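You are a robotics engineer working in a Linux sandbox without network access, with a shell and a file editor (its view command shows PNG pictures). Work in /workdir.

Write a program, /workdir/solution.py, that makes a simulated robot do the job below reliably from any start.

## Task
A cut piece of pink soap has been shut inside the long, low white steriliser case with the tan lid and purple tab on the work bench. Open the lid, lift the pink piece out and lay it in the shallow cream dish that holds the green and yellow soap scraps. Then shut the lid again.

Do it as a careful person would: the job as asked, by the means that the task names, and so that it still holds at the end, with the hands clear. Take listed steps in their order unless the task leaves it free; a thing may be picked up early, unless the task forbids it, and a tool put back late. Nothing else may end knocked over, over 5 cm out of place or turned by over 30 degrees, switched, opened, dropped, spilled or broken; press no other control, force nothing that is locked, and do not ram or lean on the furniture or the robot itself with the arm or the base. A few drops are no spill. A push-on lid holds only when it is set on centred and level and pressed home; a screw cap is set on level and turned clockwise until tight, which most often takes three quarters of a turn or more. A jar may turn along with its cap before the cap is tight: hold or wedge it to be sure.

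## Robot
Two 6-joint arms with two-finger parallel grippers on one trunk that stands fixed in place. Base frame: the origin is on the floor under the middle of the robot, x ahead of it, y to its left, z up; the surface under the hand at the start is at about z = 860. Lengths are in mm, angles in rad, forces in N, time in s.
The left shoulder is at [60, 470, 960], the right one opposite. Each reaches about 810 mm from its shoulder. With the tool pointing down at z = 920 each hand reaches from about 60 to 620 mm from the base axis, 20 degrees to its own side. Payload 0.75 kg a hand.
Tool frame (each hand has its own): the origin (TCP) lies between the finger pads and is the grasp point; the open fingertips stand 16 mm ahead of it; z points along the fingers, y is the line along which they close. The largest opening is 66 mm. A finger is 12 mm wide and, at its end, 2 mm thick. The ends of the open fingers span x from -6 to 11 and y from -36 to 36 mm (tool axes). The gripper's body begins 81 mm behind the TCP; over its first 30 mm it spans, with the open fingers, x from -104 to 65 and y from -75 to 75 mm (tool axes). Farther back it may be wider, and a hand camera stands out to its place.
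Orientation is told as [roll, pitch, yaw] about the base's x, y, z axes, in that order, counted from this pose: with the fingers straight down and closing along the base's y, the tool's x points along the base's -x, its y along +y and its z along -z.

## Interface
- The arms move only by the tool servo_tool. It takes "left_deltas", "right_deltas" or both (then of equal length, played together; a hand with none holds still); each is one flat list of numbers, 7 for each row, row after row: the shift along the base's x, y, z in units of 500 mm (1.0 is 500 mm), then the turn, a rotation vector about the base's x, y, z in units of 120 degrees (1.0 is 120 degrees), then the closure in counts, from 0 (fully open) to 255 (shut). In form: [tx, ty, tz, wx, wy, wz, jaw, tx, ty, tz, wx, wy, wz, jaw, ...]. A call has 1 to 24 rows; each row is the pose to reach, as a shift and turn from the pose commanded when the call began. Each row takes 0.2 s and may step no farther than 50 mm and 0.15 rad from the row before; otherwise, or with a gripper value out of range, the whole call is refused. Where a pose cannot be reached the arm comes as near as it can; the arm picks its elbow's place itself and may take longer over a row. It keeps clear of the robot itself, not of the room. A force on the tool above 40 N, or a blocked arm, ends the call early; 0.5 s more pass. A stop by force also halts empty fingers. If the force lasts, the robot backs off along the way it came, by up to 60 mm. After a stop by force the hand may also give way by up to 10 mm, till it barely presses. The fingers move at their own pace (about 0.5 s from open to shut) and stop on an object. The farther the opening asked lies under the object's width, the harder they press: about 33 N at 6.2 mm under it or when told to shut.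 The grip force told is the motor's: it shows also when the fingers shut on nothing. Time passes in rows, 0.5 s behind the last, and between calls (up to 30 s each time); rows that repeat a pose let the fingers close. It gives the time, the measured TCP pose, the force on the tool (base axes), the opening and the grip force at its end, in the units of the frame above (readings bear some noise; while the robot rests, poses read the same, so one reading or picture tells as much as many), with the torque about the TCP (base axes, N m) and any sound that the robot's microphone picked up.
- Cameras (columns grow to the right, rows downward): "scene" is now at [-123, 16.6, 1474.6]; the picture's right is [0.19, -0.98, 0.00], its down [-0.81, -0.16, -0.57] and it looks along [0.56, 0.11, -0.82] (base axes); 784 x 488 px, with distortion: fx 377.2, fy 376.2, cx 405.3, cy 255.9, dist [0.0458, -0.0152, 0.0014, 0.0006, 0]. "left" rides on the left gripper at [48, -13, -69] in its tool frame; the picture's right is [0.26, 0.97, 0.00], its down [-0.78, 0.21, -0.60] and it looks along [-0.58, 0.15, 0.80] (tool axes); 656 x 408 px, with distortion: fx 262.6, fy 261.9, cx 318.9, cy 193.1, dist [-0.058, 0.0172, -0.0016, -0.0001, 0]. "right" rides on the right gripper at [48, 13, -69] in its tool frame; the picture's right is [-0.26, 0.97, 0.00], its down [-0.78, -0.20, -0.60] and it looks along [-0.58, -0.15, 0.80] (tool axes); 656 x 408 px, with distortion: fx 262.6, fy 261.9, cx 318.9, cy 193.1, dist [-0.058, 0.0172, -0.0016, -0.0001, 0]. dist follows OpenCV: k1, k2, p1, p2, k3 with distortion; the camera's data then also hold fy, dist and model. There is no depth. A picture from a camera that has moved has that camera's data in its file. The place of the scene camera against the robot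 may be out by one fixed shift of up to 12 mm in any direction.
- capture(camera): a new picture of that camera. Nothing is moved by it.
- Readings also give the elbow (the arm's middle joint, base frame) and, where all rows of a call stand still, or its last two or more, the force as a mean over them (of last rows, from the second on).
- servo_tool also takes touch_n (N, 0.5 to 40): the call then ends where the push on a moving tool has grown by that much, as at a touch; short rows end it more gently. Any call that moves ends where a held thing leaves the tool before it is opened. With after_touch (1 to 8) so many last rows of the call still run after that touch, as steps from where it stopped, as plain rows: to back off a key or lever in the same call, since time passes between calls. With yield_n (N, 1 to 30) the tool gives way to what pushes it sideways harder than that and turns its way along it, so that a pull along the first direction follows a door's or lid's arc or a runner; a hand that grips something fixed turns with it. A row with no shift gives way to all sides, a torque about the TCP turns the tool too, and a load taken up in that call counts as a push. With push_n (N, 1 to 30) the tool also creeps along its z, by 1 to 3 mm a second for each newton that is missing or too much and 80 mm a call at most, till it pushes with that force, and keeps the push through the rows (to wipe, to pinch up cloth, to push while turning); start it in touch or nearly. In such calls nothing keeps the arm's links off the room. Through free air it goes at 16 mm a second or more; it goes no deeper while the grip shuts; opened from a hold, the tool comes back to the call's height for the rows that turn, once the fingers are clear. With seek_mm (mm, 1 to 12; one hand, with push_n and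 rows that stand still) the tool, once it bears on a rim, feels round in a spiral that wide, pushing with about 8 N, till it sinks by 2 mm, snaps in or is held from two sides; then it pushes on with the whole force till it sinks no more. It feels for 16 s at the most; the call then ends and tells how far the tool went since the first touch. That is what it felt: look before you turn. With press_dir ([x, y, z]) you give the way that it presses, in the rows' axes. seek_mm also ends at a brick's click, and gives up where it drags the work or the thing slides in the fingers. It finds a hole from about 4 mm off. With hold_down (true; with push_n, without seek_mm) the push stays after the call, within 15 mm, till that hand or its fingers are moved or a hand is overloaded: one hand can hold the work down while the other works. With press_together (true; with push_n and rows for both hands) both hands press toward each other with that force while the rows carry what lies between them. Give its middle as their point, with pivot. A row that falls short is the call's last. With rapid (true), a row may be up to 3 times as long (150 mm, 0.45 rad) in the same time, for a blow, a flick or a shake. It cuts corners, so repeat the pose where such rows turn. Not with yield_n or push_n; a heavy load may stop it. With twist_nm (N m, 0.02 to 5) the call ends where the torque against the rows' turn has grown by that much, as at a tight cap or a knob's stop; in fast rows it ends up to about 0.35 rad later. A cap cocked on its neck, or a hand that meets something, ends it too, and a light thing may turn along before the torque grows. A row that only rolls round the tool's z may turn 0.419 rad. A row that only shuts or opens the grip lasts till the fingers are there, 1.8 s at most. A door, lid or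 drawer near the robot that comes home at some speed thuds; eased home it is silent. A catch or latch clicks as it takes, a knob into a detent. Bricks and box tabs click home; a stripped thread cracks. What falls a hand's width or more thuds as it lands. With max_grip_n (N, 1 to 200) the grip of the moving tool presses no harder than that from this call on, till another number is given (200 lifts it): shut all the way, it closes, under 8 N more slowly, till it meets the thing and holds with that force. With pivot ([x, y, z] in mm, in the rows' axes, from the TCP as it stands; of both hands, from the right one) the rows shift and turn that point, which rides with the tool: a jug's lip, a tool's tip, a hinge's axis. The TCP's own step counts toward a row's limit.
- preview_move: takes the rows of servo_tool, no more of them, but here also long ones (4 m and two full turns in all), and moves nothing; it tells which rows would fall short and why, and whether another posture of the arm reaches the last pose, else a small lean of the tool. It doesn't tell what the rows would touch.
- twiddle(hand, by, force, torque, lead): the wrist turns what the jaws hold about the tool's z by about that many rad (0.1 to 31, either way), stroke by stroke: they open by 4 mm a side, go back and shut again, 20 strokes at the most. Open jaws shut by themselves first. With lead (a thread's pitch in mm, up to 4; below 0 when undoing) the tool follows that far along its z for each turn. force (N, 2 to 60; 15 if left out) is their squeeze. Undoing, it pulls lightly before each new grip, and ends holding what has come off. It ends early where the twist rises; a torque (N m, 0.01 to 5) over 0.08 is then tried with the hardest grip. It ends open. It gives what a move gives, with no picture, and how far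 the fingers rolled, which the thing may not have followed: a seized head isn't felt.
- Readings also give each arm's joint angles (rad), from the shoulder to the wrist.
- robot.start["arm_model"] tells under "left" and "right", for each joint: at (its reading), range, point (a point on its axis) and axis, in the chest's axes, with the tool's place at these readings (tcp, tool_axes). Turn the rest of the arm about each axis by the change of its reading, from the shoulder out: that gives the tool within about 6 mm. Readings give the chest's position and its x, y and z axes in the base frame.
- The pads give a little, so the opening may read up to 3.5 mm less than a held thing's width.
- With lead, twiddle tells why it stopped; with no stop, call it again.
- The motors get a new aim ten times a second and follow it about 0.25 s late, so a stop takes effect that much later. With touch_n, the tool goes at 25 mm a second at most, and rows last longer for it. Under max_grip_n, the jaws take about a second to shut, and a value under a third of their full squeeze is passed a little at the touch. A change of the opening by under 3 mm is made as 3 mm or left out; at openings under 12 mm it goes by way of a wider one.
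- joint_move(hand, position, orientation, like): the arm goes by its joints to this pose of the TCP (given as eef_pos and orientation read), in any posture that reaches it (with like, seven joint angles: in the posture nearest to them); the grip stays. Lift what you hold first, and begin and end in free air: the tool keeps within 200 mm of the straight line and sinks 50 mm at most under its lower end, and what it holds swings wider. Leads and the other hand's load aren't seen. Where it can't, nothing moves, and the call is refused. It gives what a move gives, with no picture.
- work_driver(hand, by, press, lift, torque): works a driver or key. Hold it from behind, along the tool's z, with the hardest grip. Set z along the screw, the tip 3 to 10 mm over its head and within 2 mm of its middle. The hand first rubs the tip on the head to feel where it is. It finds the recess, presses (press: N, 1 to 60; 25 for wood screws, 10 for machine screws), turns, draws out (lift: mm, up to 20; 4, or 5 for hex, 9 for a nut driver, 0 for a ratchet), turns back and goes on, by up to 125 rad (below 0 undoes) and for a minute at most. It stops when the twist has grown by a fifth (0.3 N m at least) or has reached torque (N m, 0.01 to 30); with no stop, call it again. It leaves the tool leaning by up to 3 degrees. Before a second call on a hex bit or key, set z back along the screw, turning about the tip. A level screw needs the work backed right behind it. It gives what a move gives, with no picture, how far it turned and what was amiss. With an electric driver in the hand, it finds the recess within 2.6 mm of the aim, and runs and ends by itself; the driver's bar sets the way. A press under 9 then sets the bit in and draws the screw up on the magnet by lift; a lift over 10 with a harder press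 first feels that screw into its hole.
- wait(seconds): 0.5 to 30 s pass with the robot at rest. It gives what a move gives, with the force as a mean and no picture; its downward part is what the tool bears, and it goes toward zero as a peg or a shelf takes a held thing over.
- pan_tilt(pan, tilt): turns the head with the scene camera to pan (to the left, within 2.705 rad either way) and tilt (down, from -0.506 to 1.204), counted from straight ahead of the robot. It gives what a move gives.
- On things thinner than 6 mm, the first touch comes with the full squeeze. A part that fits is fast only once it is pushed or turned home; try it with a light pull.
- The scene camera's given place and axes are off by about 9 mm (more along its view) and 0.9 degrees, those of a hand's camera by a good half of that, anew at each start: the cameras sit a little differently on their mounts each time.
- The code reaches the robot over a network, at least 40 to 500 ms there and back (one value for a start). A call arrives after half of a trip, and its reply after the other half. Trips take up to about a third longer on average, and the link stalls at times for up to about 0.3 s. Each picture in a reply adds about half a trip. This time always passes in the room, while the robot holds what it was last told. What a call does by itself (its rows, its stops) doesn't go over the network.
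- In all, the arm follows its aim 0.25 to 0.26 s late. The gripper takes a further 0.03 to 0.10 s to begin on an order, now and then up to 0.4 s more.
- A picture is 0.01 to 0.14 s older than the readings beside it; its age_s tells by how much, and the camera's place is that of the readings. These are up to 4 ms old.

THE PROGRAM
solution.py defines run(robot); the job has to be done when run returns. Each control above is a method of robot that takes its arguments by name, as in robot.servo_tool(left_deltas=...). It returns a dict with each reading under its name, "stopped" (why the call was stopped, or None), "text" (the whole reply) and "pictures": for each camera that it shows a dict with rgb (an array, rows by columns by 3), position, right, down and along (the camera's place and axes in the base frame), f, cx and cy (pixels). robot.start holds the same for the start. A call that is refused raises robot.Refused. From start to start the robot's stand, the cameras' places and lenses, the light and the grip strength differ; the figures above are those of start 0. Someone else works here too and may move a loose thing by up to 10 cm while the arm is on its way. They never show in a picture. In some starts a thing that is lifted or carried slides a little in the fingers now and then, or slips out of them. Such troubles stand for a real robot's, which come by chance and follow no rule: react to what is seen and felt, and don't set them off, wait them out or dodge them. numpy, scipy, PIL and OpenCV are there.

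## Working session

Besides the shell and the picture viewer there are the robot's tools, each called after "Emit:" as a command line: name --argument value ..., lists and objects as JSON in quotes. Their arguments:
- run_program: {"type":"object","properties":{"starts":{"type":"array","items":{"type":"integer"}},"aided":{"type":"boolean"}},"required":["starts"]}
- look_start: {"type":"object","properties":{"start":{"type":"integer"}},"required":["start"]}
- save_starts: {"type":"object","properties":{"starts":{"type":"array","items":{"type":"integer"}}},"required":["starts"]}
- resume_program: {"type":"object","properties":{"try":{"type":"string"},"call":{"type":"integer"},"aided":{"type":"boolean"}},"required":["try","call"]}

Start 0 reads:
time: 0.0
left_eef_pos: [260.0, 129.6, 1155.8]
left_orientation: [0.01, 0.005, 0.0]
left_contact_force: [0.1, 0.0, 0.2]
left_wrist_torque: [0.0, 0.0, 0.0]
left_finger_gap: 65.9
left_finger_force: 0.1
left_joint angles: [1.04, 0.206, 0.0, 0.976, 0.0, 1.972, 1.038]
left_elbow: [119.9, 367.0, 1242.1]
right_eef_pos: [281.0, -73.3, 1154.1]
right_orientation: [-0.009, 0.005, 0.0]
right_contact_force: [0.5, 0.5, 0.7]
right_wrist_torque: [-0.02, 0.0, 0.02]
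right_finger_gap: 65.9
right_finger_force: 0.1
right_joint angles: [1.063, 0.562, 0.0, 0.398, 0.0, 2.192, 1.061]
right_elbow: [162.0, -286.0, 1181.8]
chest position: [-0.1, 0.1, 960.0]
chest axes: [[1.0, 0.0, 0.0], [0.0, 1.0, 0.0], [0.0, 0.0, 1.0]]
head pan, tilt: [0.195, 0.969]
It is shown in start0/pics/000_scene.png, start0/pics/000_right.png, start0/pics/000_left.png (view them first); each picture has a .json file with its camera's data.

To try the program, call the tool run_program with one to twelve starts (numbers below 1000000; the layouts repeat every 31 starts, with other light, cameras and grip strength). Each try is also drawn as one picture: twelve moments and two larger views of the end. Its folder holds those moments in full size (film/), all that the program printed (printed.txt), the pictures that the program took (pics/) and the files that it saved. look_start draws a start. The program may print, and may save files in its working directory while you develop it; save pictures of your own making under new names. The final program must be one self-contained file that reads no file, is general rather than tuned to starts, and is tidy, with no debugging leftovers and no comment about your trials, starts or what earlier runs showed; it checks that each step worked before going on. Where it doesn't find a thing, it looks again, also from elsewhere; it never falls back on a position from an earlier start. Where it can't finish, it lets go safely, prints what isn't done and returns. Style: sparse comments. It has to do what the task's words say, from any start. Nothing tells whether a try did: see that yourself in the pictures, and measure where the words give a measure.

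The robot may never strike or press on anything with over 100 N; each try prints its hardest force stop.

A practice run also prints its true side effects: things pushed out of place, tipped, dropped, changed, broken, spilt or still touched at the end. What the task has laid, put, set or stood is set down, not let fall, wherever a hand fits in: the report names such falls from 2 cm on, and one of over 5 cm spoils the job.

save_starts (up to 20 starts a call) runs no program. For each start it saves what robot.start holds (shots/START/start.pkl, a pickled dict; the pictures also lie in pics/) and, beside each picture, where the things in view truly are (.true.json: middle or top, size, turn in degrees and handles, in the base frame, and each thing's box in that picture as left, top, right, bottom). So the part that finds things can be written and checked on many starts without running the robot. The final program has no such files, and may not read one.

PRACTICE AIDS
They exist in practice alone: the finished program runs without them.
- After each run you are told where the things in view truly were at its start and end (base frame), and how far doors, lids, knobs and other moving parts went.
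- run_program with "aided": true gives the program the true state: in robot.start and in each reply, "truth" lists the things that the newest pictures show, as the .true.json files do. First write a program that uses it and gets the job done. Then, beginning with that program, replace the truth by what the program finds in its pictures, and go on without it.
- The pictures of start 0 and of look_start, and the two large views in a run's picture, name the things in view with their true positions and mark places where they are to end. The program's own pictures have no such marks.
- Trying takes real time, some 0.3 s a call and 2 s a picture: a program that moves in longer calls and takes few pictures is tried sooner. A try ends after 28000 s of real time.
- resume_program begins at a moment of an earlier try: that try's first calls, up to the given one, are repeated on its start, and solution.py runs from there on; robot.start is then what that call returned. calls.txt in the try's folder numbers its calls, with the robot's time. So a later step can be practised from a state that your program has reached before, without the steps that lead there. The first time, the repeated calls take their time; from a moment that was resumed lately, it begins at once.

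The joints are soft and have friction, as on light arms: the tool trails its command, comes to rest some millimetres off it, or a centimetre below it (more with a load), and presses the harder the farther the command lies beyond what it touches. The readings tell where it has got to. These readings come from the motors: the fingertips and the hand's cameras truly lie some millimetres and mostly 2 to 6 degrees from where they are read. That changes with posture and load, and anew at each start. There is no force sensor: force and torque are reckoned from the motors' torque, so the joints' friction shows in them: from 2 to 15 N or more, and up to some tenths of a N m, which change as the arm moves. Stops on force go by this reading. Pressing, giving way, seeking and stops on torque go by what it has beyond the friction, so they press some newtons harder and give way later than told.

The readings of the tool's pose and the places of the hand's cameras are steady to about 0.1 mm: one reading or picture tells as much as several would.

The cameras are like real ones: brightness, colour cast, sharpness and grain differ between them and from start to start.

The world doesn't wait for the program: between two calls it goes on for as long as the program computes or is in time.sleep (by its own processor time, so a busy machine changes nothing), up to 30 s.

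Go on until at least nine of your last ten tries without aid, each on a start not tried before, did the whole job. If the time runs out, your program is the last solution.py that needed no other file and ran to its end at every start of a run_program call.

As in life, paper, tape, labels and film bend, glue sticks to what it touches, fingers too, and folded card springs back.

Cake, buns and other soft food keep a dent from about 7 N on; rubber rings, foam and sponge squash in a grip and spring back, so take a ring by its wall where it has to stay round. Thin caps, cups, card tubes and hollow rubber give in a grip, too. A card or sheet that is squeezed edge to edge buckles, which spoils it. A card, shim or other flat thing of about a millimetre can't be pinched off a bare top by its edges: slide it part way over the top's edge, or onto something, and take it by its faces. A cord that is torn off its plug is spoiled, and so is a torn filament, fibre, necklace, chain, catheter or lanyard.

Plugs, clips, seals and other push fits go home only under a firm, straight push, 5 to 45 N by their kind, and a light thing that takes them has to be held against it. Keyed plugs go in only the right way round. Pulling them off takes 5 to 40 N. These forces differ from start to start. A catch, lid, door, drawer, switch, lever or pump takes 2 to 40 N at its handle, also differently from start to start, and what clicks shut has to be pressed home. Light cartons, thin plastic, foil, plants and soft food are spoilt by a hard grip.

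```bash
cd /workdir; ls -laR . | head -50; cat start0/pics/*.json
```

```text
.:
total 16
drwxr-xr-x  4 agent agent 4096 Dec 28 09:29 .
drwxr-xr-x 22 root  root  4096 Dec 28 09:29 ..
drwxr-xr-x  2 agent agent 4096 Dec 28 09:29 pics
drwxr-xr-x  3 agent agent 4096 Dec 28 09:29 start0

./pics:
total 8
drwxr-xr-x 2 agent agent 4096 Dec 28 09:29 .
drwxr-xr-x 4 agent agent 4096 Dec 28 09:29 ..

./start0:
total 12
drwxr-xr-x 3 agent agent 4096 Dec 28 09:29 .
drwxr-xr-x 4 agent agent 4096 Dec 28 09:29 ..
drwxr-xr-x 2 agent agent 4096 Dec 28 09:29 pics

./start0/pics:
total 1280
drwxr-xr-x 2 agent agent   4096 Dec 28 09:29 .
drwxr-xr-x 3 agent agent   4096 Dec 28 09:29 ..
-rw-r--r-- 1 agent agent    275 Jan  1  1970 000_left.json
-rw-r--r-- 1 agent agent 372039 Jan  1  1970 000_left.png
-rw-r--r-- 1 agent agent    274 Jan  1  1970 000_right.json
-rw-r--r-- 1 agent agent 366221 Jan  1  1970 000_right.png
-rw-r--r-- 1 agent agent    268 Jan  1  1970 000_scene.json
-rw-r--r-- 1 agent agent 548756 Jan  1  1970 000_scene.png
{"position": [212.8, 115.6, 1225.2], "right": [-0.2548, 0.9669, 0.0109], "down": [0.7802, 0.1989, 0.5931], "along": [0.5713, 0.1596, -0.8051], "f": 262.6, "cx": 318.9, "cy": 193.1, "fy": 261.9, "dist": [-0.058, 0.0172, -0.0016, -0.0001, 0], "model": "radial", "age_s": 0.026}{"position": [232.7, -59.6, 1224.0], "right": [0.2557, 0.9667, -0.0114], "down": [0.78, -0.1993, 0.5932], "along": [0.5711, -0.1607, -0.805], "f": 262.6, "cx": 318.9, "cy": 193.1, "fy": 261.9, "dist": [-0.058, 0.0172, -0.0016, -0.0001, 0], "model": "radial", "age_s": 0.035}{"position": [-123.0, 16.6, 1474.6], "right": [0.1942, -0.981, 0.0], "down": [-0.8082, -0.16, -0.5668], "along": [0.556, 0.11, -0.8239], "f": 377.2, "cx": 405.3, "cy": 255.9, "fy": 376.2, "dist": [0.0458, -0.0152, 0.0014, 0.0006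, 0], "model": "radial", "age_s": 0.022}
```

View /workdir/start0/pics/000_scene.png

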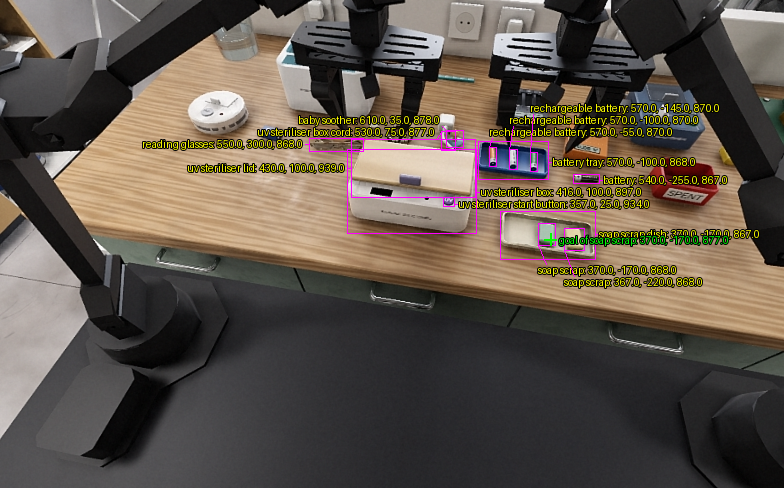

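View /workdir/start0/pics/000_right.png

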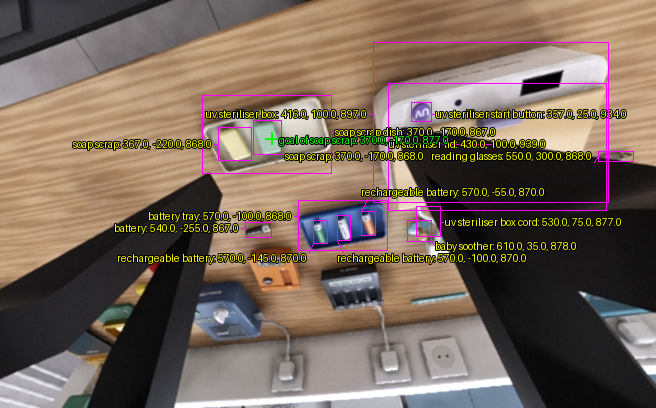

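View /workdir/start0/pics/000_left.png

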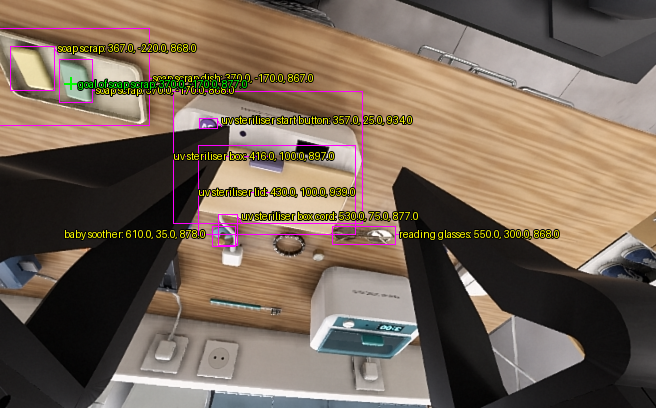

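Emit:
save_starts --starts '[0,1,2,3,4,5,6,7,8,9,10,11,12,13,14,15,16,17,18,19]'

```text
shots/0: start.pkl, pics/000_scene.true.json, pics/000_right.true.json, pics/000_left.true.json
shots/1: start.pkl, pics/000_scene.true.json, pics/000_right.true.json, pics/000_left.true.json
shots/2: start.pkl, pics/000_scene.true.json, pics/000_right.true.json, pics/000_left.true.json
shots/3: start.pkl, pics/000_scene.true.json, pics/000_right.true.json, pics/000_left.true.json
shots/4: start.pkl, pics/000_scene.true.json, pics/000_right.true.json, pics/000_left.true.json
shots/5: start.pkl, pics/000_scene.true.json, pics/000_right.true.json, pics/000_left.true.json
shots/6: start.pkl, pics/000_scene.true.json, pics/000_right.true.json, pics/000_left.true.json
shots/7: start.pkl, pics/000_scene.true.json, pics/000_right.true.json, pics/000_left.true.json
shots/8: start.pkl, pics/000_scene.true.json, pics/000_right.true.json, pics/000_left.true.json
shots/9: start.pkl, pics/000_scene.true.json, pics/000_right.true.json, pics/000_left.true.json
shots/10: start.pkl, pics/000_scene.true.json, pics/000_right.true.json, pics/000_left.true.json
shots/11: start.pkl, pics/000_scene.true.json, pics/000_right.true.json, pics/000_left.true.json
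shots/12: start.pkl, pics/000_scene.true.json, pics/000_right.true.json, pics/000_left.true.json
shots/13: start.pkl, pics/000_scene.true.json, pics/000_right.true.json, pics/000_left.true.json
shots/14: start.pkl, pics/000_scene.true.json, pics/000_right.true.json, pics/000_left.true.json
shots/15: start.pkl, pics/000_scene.true.json, pics/000_right.true.json, pics/000_left.true.json
shots/16: start.pkl, pics/000_scene.true.json, pics/000_right.true.json, pics/000_left.true.json
shots/17: start.pkl, pics/000_scene.true.json, pics/000_right.true.json, pics/000_left.true.json
shots/18: start.pkl, pics/000_scene.true.json, pics/000_right.true.json, pics/000_left.true.json
shots/19: start.pkl, pics/000_scene.true.json, pics/000_right.true.json, pics/000_left.true.json
```

```bash
cd /workdir; ls -R shots | head -30; nproc; free -g; python3 -c "import cv2, scipy, numpy; print(cv2.__version__, scipy.__version__, numpy.__version__)"; python3 --version; pip list 2>/dev/null
```

```text
shots:
0
1
10
11
12
13
14
15
16
17
18
19
2
3
4
5
6
7
8
9

shots/0:
pics
start.pkl

shots/0/pics:
000_left.json
000_left.png
000_left.true.json
2
               total        used        free      shared  buff/cache   available
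Mem:               3           0           3           0           0           3
Swap:              0           0           0
4.12.0 1.16.1 2.3.5
Python 3.13.15
```

```bash
cd /workdir; cat shots/0/pics/000_scene.true.json; echo; python3 -c "
import pickle
s=pickle.load(open('shots/0/start.pkl','rb'))
for k,v in s.items():
    if k=='pictures':
        for c,p in v.items(): print(c,{a:(b if a!='rgb' else b.shape) for a,b in p.items()})
    else: print(k,repr(v))
"
```

```text
{"time_s": 0.0, "things": [{"name": "uv steriliser lid", "centre": [430.0, 100.0, 939.0], "handles": [[379.0, 100.0, 955.0]], "moves": "turns", "axis": [0.0, 1.0, 0.0], "pivot": [490.0, 100.0, 938.0], "now": -0.0, "shut_open": [0.0, 105.0], "box": [351, 139, 475, 197]}, {"name": "soap scrap dish", "centre": [370.0, -170.0, 867.0], "size": [170.0, 80.0, 14.0], "yaw": 90.0, "tilt": 0, "foot_top_z": [860.0, 874.0], "box": [500, 211, 595, 259]}, {"name": "uv steriliser start button", "centre": [357.0, 25.0, 934.0], "handles": [[357.0, 25.0, 938.0]], "moves": "slides", "axis": [0.0, 0.0, -1.0], "now": -0.0, "shut_open": [0.0, 3.0], "box": [443, 197, 454, 206]}, {"name": "uv steriliser box", "centre": [416.0, 100.0, 897.0], "size": [235.0, 150.0, 74.0], "yaw": -90.0, "tilt": 0, "foot_top_z": [860.0, 934.0], "box": [347, 149, 476, 233]}, {"name": "soap scrap", "centre": [370.0, -170.0, 868.0], "size": [30.0, 48.0, 11.0], "yaw": -93.0, "tilt": 0, "foot_top_z": [863.0, 874.0], "box": [538, 223, 555, 245]}, {"name": "soap scrap", "centre": [367.0, -220.0, 868.0], "size": [30.0, 48.0, 11.0], "yaw": -85.0, "tilt": 0, "foot_top_z": [863.0, 874.0], "box": [564, 228, 584, 250]}, {"name": "uv steriliser box cord", "centre": [530.0, 75.0, 877.0], "corners": [[492.0, 160.0, 884.0], [537.0, 29.0, 883.0], [610.0, 60.0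, 893.0], [492.0, 160.0, 884.0]], "top_z": 893.0, "box": [441, 131, 455, 150]}, {"name": "rechargeable battery", "centre": [570.0, -55.0, 870.0], "size": [50.0, 13.0, 13.0], "yaw": -174.0, "tilt": 0, "foot_top_z": [863.0, 876.0], "box": [489, 147, 496, 166]}, {"name": "rechargeable battery", "centre": [570.0, -100.0, 870.0], "size": [50.0, 13.0, 13.0], "yaw": -177.0, "tilt": 0, "foot_top_z": [863.0, 876.0], "box": [509, 149, 517, 169]}, {"name": "battery tray", "centre": [570.0, -100.0, 868.0], "size": [150.0, 85.0, 16.0], "yaw": -90.0, "tilt": 0, "foot_top_z": [860.0, 876.0], "box": [478, 141, 548, 179]}, {"name": "rechargeable battery", "centre": [570.0, -145.0, 870.0], "size": [50.0, 13.0, 13.0], "yaw": -180.0, "tilt": 0, "foot_top_z": [863.0, 876.0], "box": [530, 152, 537, 171]}, {"name": "battery", "centre": [540.0, -255.0, 867.0], "size": [50.0, 13.0, 13.0], "yaw": 95.0, "tilt": 0, "foot_top_z": [860.0, 873.0], "box": [573, 174, 599, 183]}, {"name": "reading glasses", "centre": [550.0, 300.0, 868.0], "size": [131.0, 39.0, 18.0], "yaw": 98.0, "tilt": 0, "foot_top_z": [859.0, 877.0], "box": [309, 138, 363, 151]}, {"name": "baby soother", "centre": [610.0, 35.0, 878.0], "size": [44.0, 32.0, 36.0], "yaw": 110.0, "tilt": 0, "foot_top_z": [860.0, 896.0], "box": [446, 130, 463, 147]}]}
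stopped None
text 'time: 0.0\nleft_eef_pos: [260.0, 129.6, 1155.8]\nleft_orientation: [0.01, 0.005, 0.0]\nleft_contact_force: [0.1, 0.0, 0.2]\nleft_wrist_torque: [0.0, 0.0, 0.0]\nleft_finger_gap: 65.9\nleft_finger_force: 0.1\nleft_joint angles: [1.04, 0.206, 0.0, 0.976, 0.0, 1.972, 1.038]\nleft_elbow: [119.9, 367.0, 1242.1]\nright_eef_pos: [281.0, -73.3, 1154.1]\nright_orientation: [-0.009, 0.005, 0.0]\nright_contact_force: [0.5, 0.5, 0.7]\nright_wrist_torque: [-0.02, 0.0, 0.02]\nright_finger_gap: 65.9\nright_finger_force: 0.1\nright_joint angles: [1.063, 0.562, 0.0, 0.398, 0.0, 2.192, 1.061]\nright_elbow: [162.0, -286.0, 1181.8]\nchest position: [-0.1, 0.1, 960.0]\nchest axes: [[1.0, 0.0, 0.0], [0.0, 1.0, 0.0], [0.0, 0.0, 1.0]]\nhead pan, tilt: [0.195, 0.969]'
time 0.0
left_eef_pos [260.0, 129.6, 1155.8]
left_orientation [0.01, 0.005, 0.0]
left_contact_force [0.1, 0.0, 0.2]
left_wrist_torque [0.0, 0.0, 0.0]
left_finger_gap 65.9
left_finger_force 0.1
left_joint angles [1.04, 0.206, 0.0, 0.976, 0.0, 1.972, 1.038]
left_elbow [119.9, 367.0, 1242.1]
right_eef_pos [281.0, -73.3, 1154.1]
right_orientation [-0.009, 0.005, 0.0]
right_contact_force [0.5, 0.5, 0.7]
right_wrist_torque [-0.02, 0.0, 0.02]
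right_finger_gap 65.9
right_finger_force 0.1
right_joint angles [1.063, 0.562, 0.0, 0.398, 0.0, 2.192, 1.061]
right_elbow [162.0, -286.0, 1181.8]
chest position [-0.1, 0.1, 960.0]
chest axes [[1.0, 0.0, 0.0], [0.0, 1.0, 0.0], [0.0, 0.0, 1.0]]
head pan, tilt [0.195, 0.969]
scene {'position': array([-123. ,   16.6, 1474.6]), 'right': array([ 0.1942, -0.981 ,  0.    ]), 'down': array([-0.8082, -0.16  , -0.5668]), 'along': array([ 0.556 ,  0.11  , -0.8239]), 'f': 377.2, 'cx': 405.3, 'cy': 255.9, 'fy': 376.2, 'dist': array([ 0.0458, -0.0152,  0.0014,  0.0006,  0.    ]), 'model': 'radial', 'age_s': 0.022, 'rgb': (488, 784, 3)}
right {'position': array([ 232.7,  -59.6, 1224. ]), 'right': array([ 0.2557,  0.9667, -0.0114]), 'down': array([ 0.78  , -0.1993,  0.5932]), 'along': array([ 0.5711, -0.1607, -0.805 ]), 'f': 262.6, 'cx': 318.9, 'cy': 193.1, 'fy': 261.9, 'dist': array([-0.058 ,  0.0172, -0.0016, -0.0001,  0.    ]), 'model': 'radial', 'age_s': 0.035, 'rgb': (408, 656, 3)}
left {'position': array([ 212.8,  115.6, 1225.2]), 'right': array([-0.2548,  0.9669,  0.0109]), 'down': array([0.7802, 0.1989, 0.5931]), 'along': array([ 0.5713,  0.1596, -0.8051]), 'f': 262.6, 'cx': 318.9, 'cy': 193.1, 'fy': 261.9, 'dist': array([-0.058 ,  0.0172, -0.0016, -0.0001,  0.    ]), 'model': 'radial', 'age_s': 0.026, 'rgb': (408, 656, 3)}
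arm_model {'left': {'at': [1.04004, 0.20543, 0.0, 0.97564, -0.00017, 1.97152, 1.03847], 'range': [[-3.05433, 3.05433], [-1.81514, 1.22173], [0.0, 0.0], [0.03491, 3.10669], [-3.05433, 3.05433], [-1.8326, 2.19911], [-3.05433, 3.05433]], 'point': [[60.0, 470.0, -48.0], [60.0, 470.0, 0.0], [60.0, 470.0, 0.0], [120.5, 366.9, 281.5], [214.1, 207.4, 357.5], [261.0, 127.6, 395.5], [260.4, 128.6, 290.8]], 'axis': [[0.0, 0.0, -1.0], [0.8624, 0.5062, 0.0], [0.0, 0.0, 0.0], [0.8624, 0.5062, 0.0], [-0.4683, 0.7978, -0.3799], [0.8624, 0.5062, 0.0001], [0.0055, -0.0097, 0.9999]], 'slides': [False, False, False, False, False, False, False], 'tcp': [259.9, 129.5, 195.8], 'tool_axes': [[-1.0, 0.0006, 0.0047], [0.0007, 1.0, 0.0096], [-0.0047, 0.0096, -0.9999]]}, 'right': {'at': [1.06308, 0.56235, 0.0, 0.39863, 0.00035, 2.19144, 1.06186], 'range': [[-3.05433, 3.05433], [-1.81514, 1.22173], [0.0, 0.0], [0.03491, 3.10669], [-3.05433, 3.05433], [-1.8326, 2.19911], [-3.05433, 3.05433]], 'point': [[60.0, -470.0, -48.1], [60.0, -470.0, 0.0], [60.0, -470.0, 0.0], [162.3, -286.2, 222.0], [242.0, -142.9, 336.6], [281.8, -71.3, 393.9], [281.3, -72.3, 289.1]], 'axis': [[0.0, 0.0, 1.0], [-0.8738, 0.4862, 0.0], [0.0, 0.0, 0.0], [-0.8738, 0.4862, 0.0], [0.3986, 0.7163, 0.5727], [-0.8739, 0.486, 0.0003], [-0.0055, -0.0093, -0.9999]], 'slides': [False, False, False, False, False, False, False], 'tcp': [280.8, -73.2, 194.1], 'tool_axes': [[-1.0, -0.0006, 0.0048], [-0.0007, 1.0, -0.0093], [-0.0048, -0.0093, -0.9999]]}}
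```

```bash
cd /workdir; mkdir -p view; python3 -c "
from PIL import Image, ImageDraw
for part in range(0,20,6):
    W=Image.new('RGB',(784*2,488*3))
    for i,s in enumerate(range(part,min(20,part+6))):
        im=Image.open(f'shots/{s}/pics/000_scene.png').convert('RGB')
        ImageDraw.Draw(im).text((5,5),str(s),fill=(255,0,0))
        W.paste(im,((i%2)*784,(i//2)*488))
    W.save(f'view/sc{part}.png')
"
```

```text
(no output)
```

View /workdir/view/sc0.png

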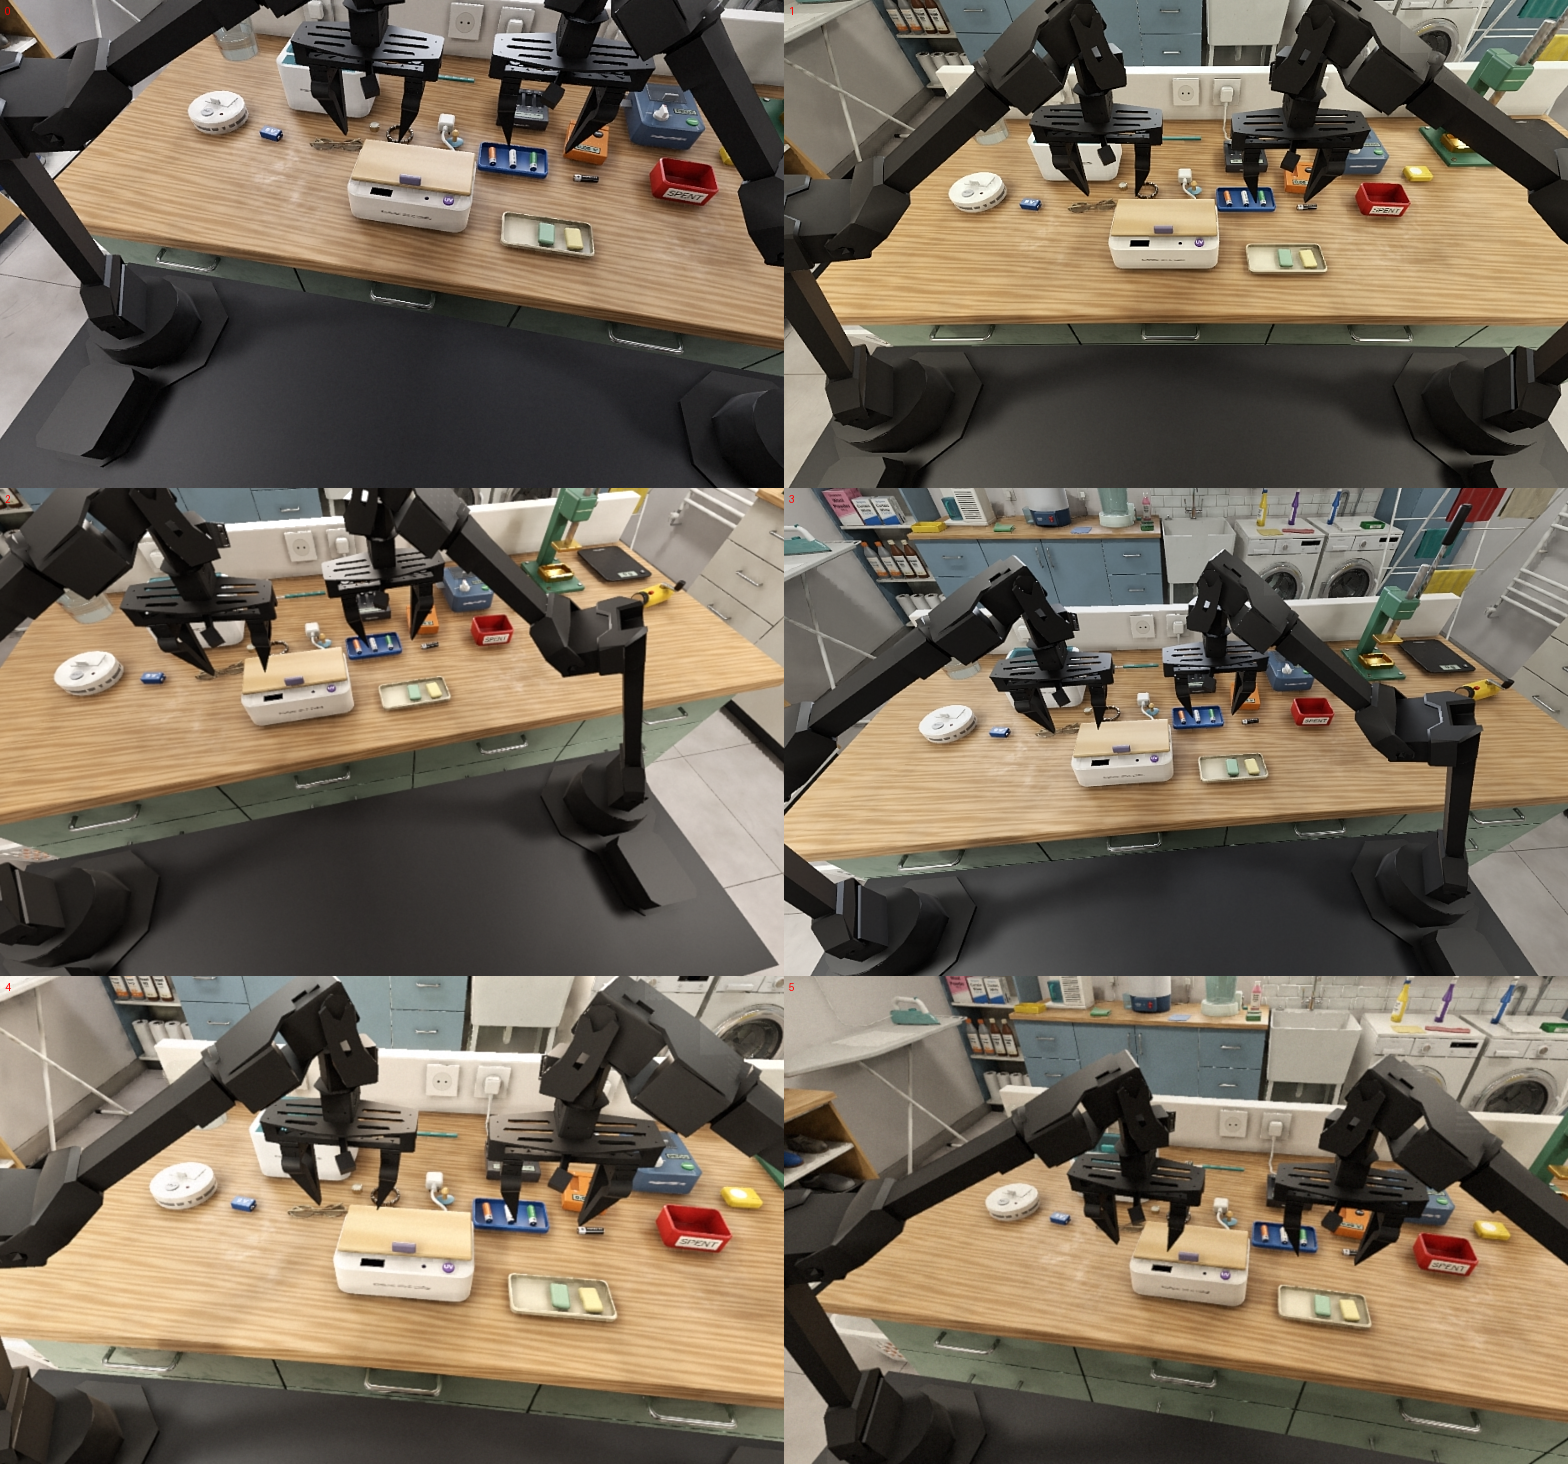

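View /workdir/view/sc6.png

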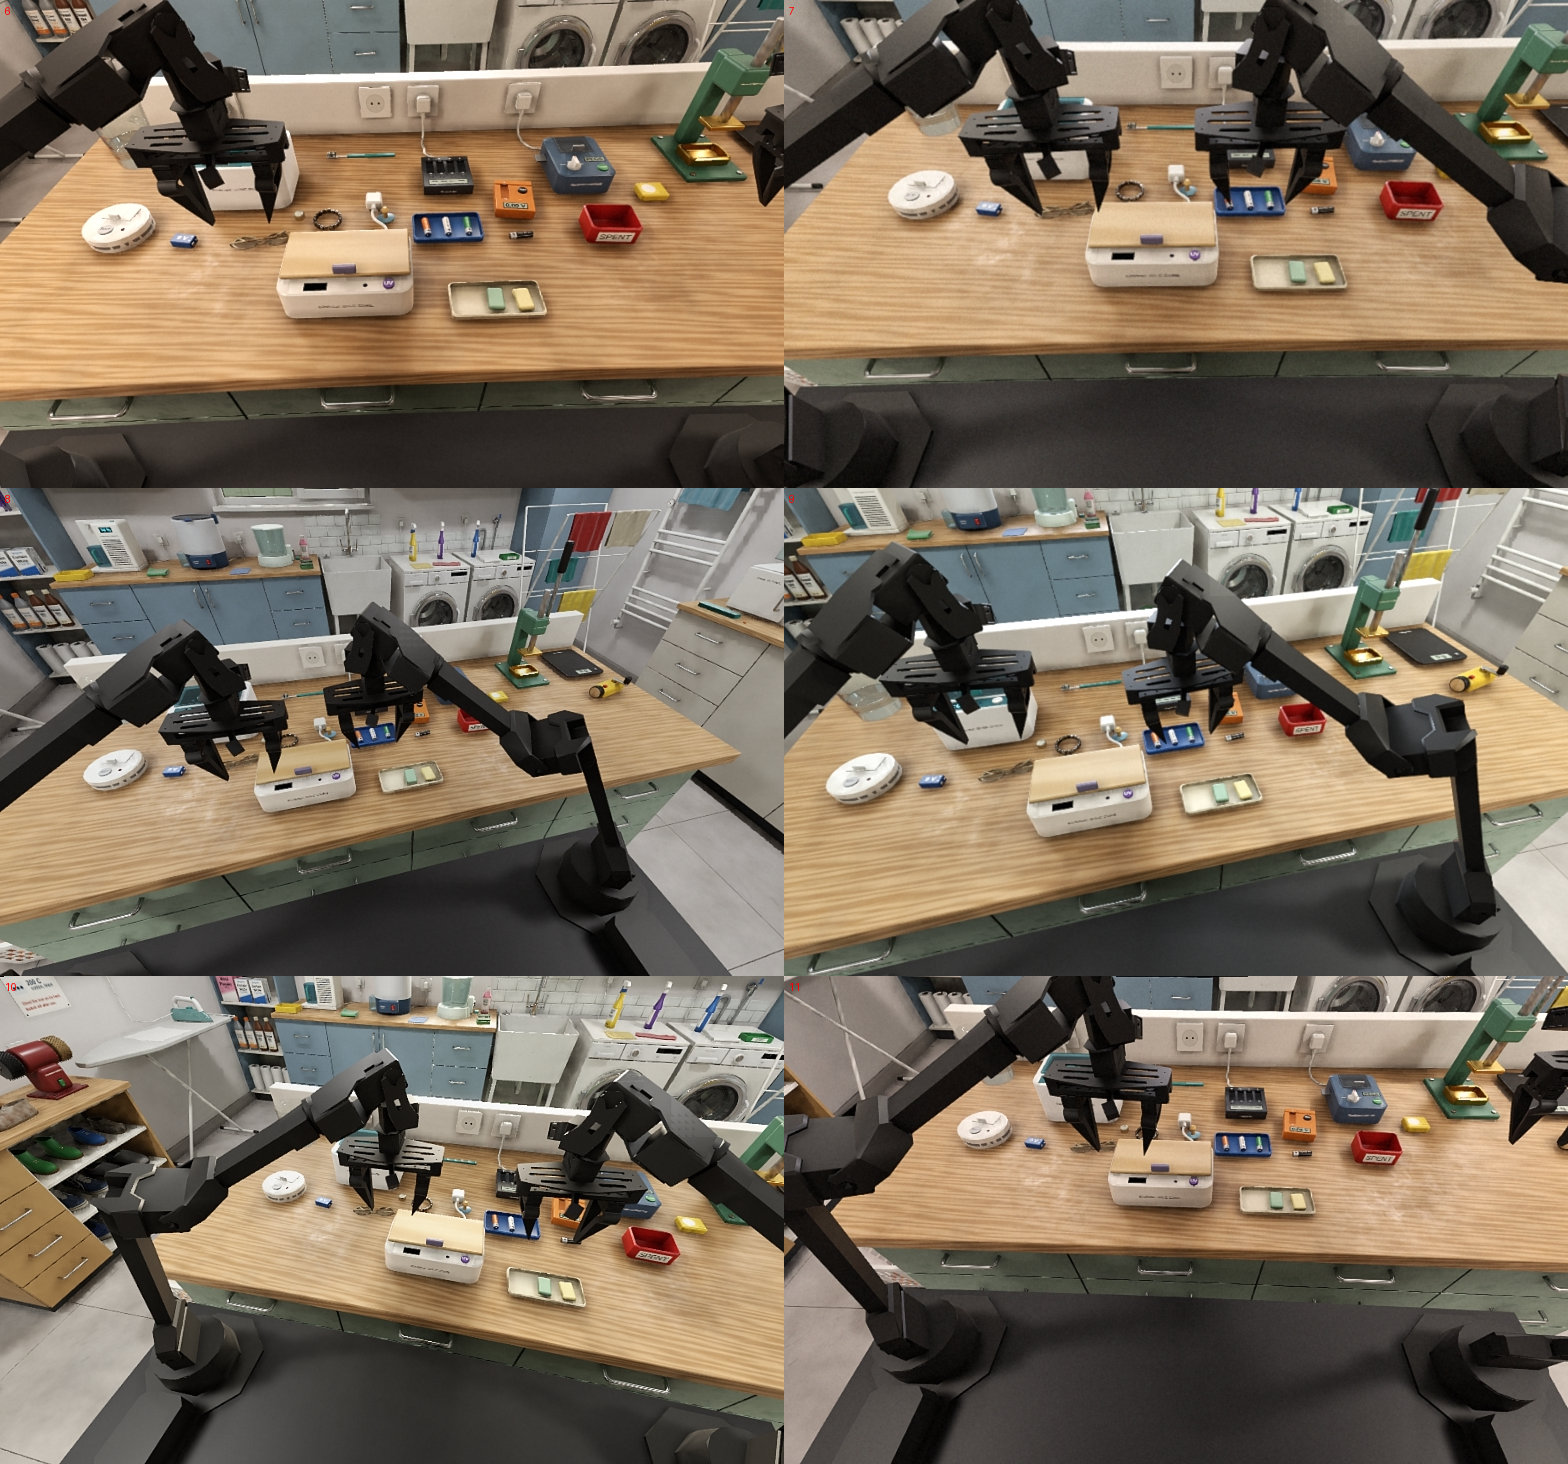

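View /workdir/view/sc12.png

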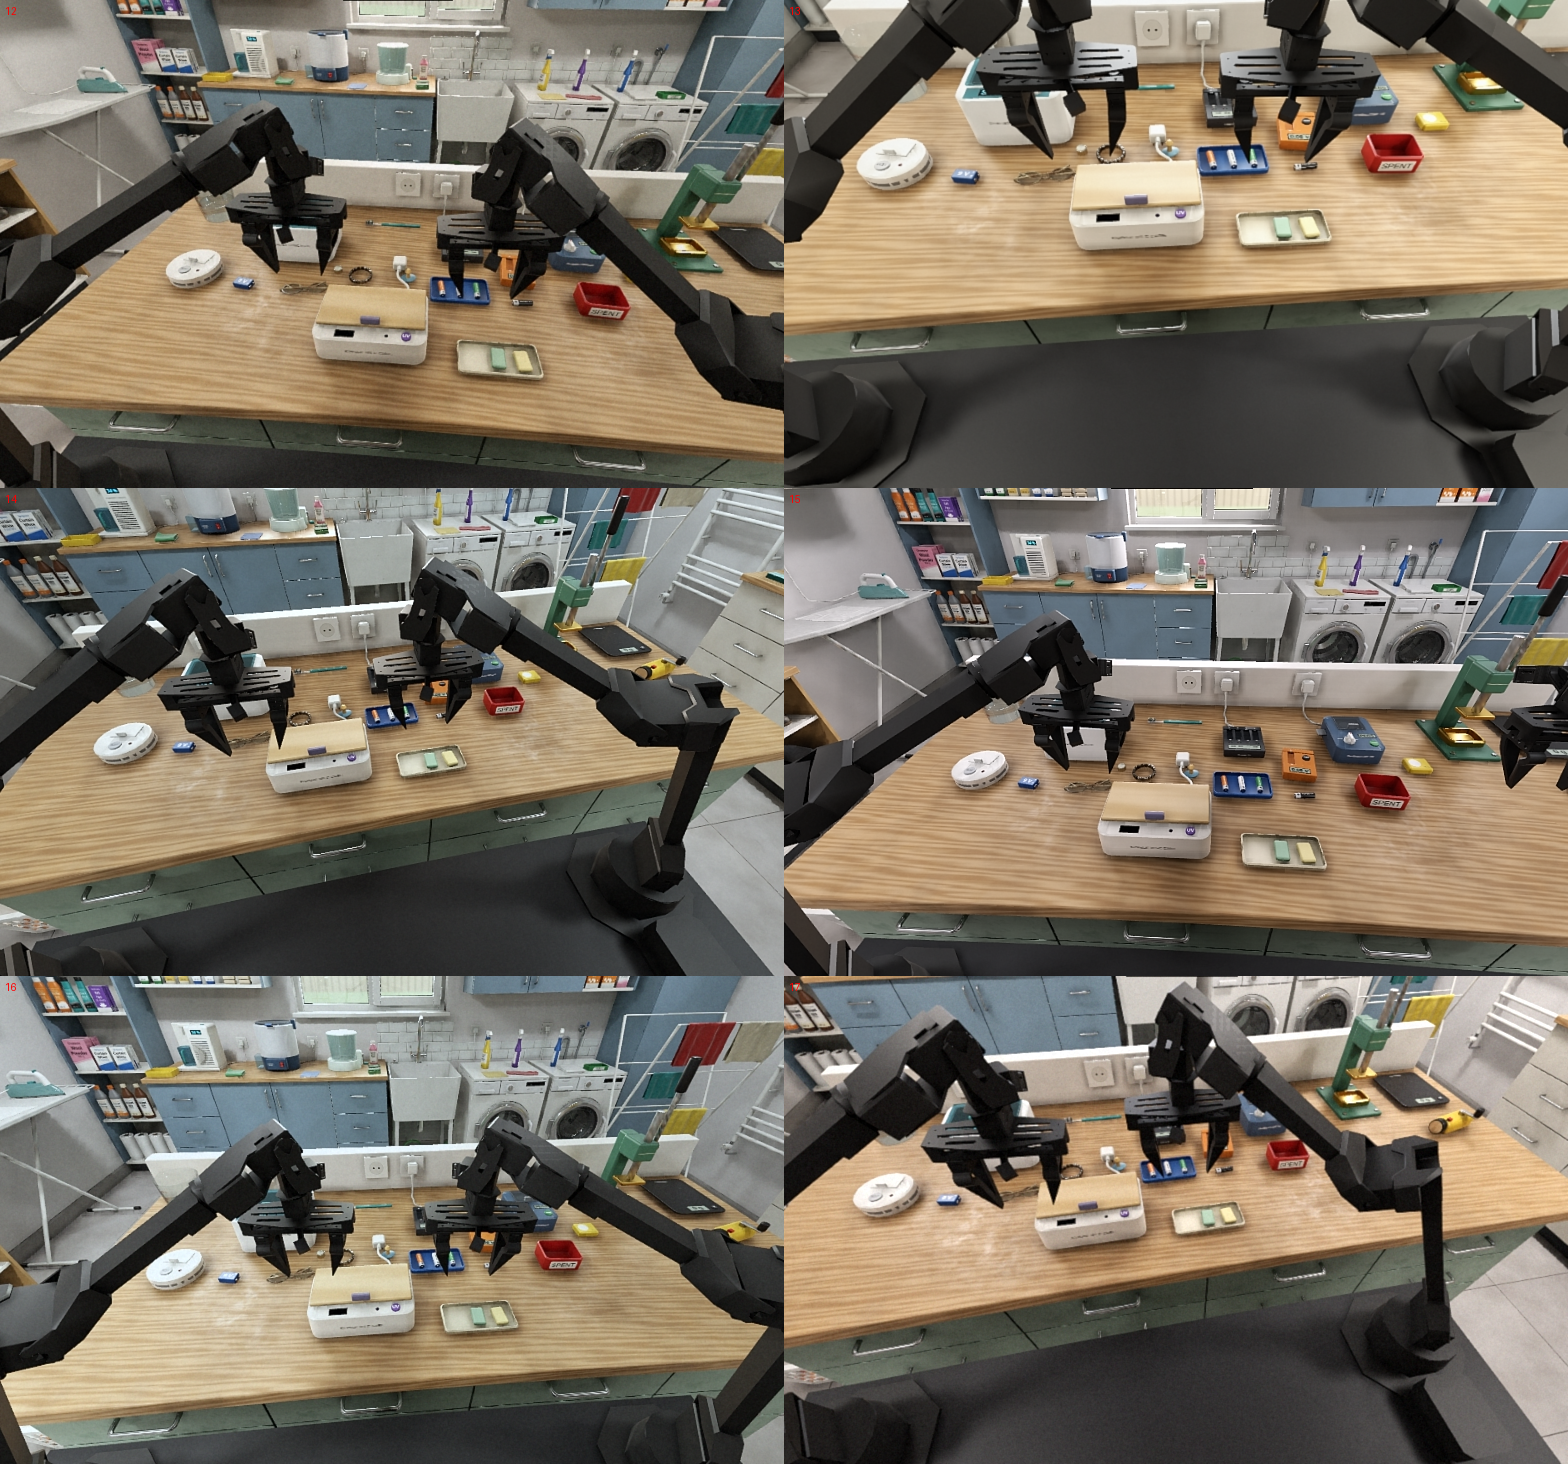

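Emit:
save_starts --starts '[20,21,22,23,24,25,26,27,28,29,30,31,32,33]'

```text
shots/20: start.pkl, pics/000_scene.true.json, pics/000_right.true.json, pics/000_left.true.json
shots/21: start.pkl, pics/000_scene.true.json, pics/000_right.true.json, pics/000_left.true.json
shots/22: start.pkl, pics/000_scene.true.json, pics/000_right.true.json, pics/000_left.true.json
shots/23: start.pkl, pics/000_scene.true.json, pics/000_right.true.json, pics/000_left.true.json
shots/24: start.pkl, pics/000_scene.true.json, pics/000_right.true.json, pics/000_left.true.json
shots/25: start.pkl, pics/000_scene.true.json, pics/000_right.true.json, pics/000_left.true.json
shots/26: start.pkl, pics/000_scene.true.json, pics/000_right.true.json, pics/000_left.true.json
shots/27: start.pkl, pics/000_scene.true.json, pics/000_right.true.json, pics/000_left.true.json
shots/28: start.pkl, pics/000_scene.true.json, pics/000_right.true.json, pics/000_left.true.json
shots/29: start.pkl, pics/000_scene.true.json, pics/000_right.true.json, pics/000_left.true.json
shots/30: start.pkl, pics/000_scene.true.json, pics/000_right.true.json, pics/000_left.true.json
shots/31: start.pkl, pics/000_scene.true.json, pics/000_right.true.json, pics/000_left.true.json
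shots/32: start.pkl, pics/000_scene.true.json, pics/000_right.true.json, pics/000_left.true.json
shots/33: start.pkl, pics/000_scene.true.json, pics/000_right.true.json, pics/000_left.true.json
```

```bash
cd /workdir; python3 -c "
import json,pickle,os
for s in range(34):
    if not os.path.exists(f'shots/{s}'): continue
    t=json.load(open(f'shots/{s}/pics/000_scene.true.json'))['things']
    st=pickle.load(open(f'shots/{s}/start.pkl','rb'))
    d={}
    for x in t: d.setdefault(x['name'],[]).append(x)
    l=d['uv steriliser lid'][0]; b=d['uv steriliser box'][0]; di=d['soap scrap dish'][0]
    print(s,'box',b['centre'],b['yaw'],b['size'],'h',l['handles'],'dish',di['centre'],di['yaw'],[ (x['centre'],x['yaw']) for x in d.get('soap scrap',[])])
    print('     L',st['left_eef_pos'],st['left_orientation'],'R',st['right_eef_pos'],st['head pan, tilt'],st['scene']['position'],st['scene']['f'],st['left']['f'],st['left']['rgb'].shape, st['scene']['rgb'].shape)
"
```

```text
0 box [416.0, 100.0, 897.0] -90.0 [235.0, 150.0, 74.0] h [[379.0, 100.0, 955.0]] dish [370.0, -170.0, 867.0] 90.0 [([370.0, -170.0, 868.0], -93.0), ([367.0, -220.0, 868.0], -85.0)]Traceback (most recent call last):
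  File "<string>", line 11, in <module>
    print('     L',st['left_eef_pos'],st['left_orientation'],'R',st['right_eef_pos'],st['head pan, tilt'],st['scene']['position'],st['scene']['f'],st['left']['f'],st['left']['rgb'].shape, st['scene']['rgb'].shape)
                                                                                                          ~~^^^^^^^^^
KeyError: 'scene'
```

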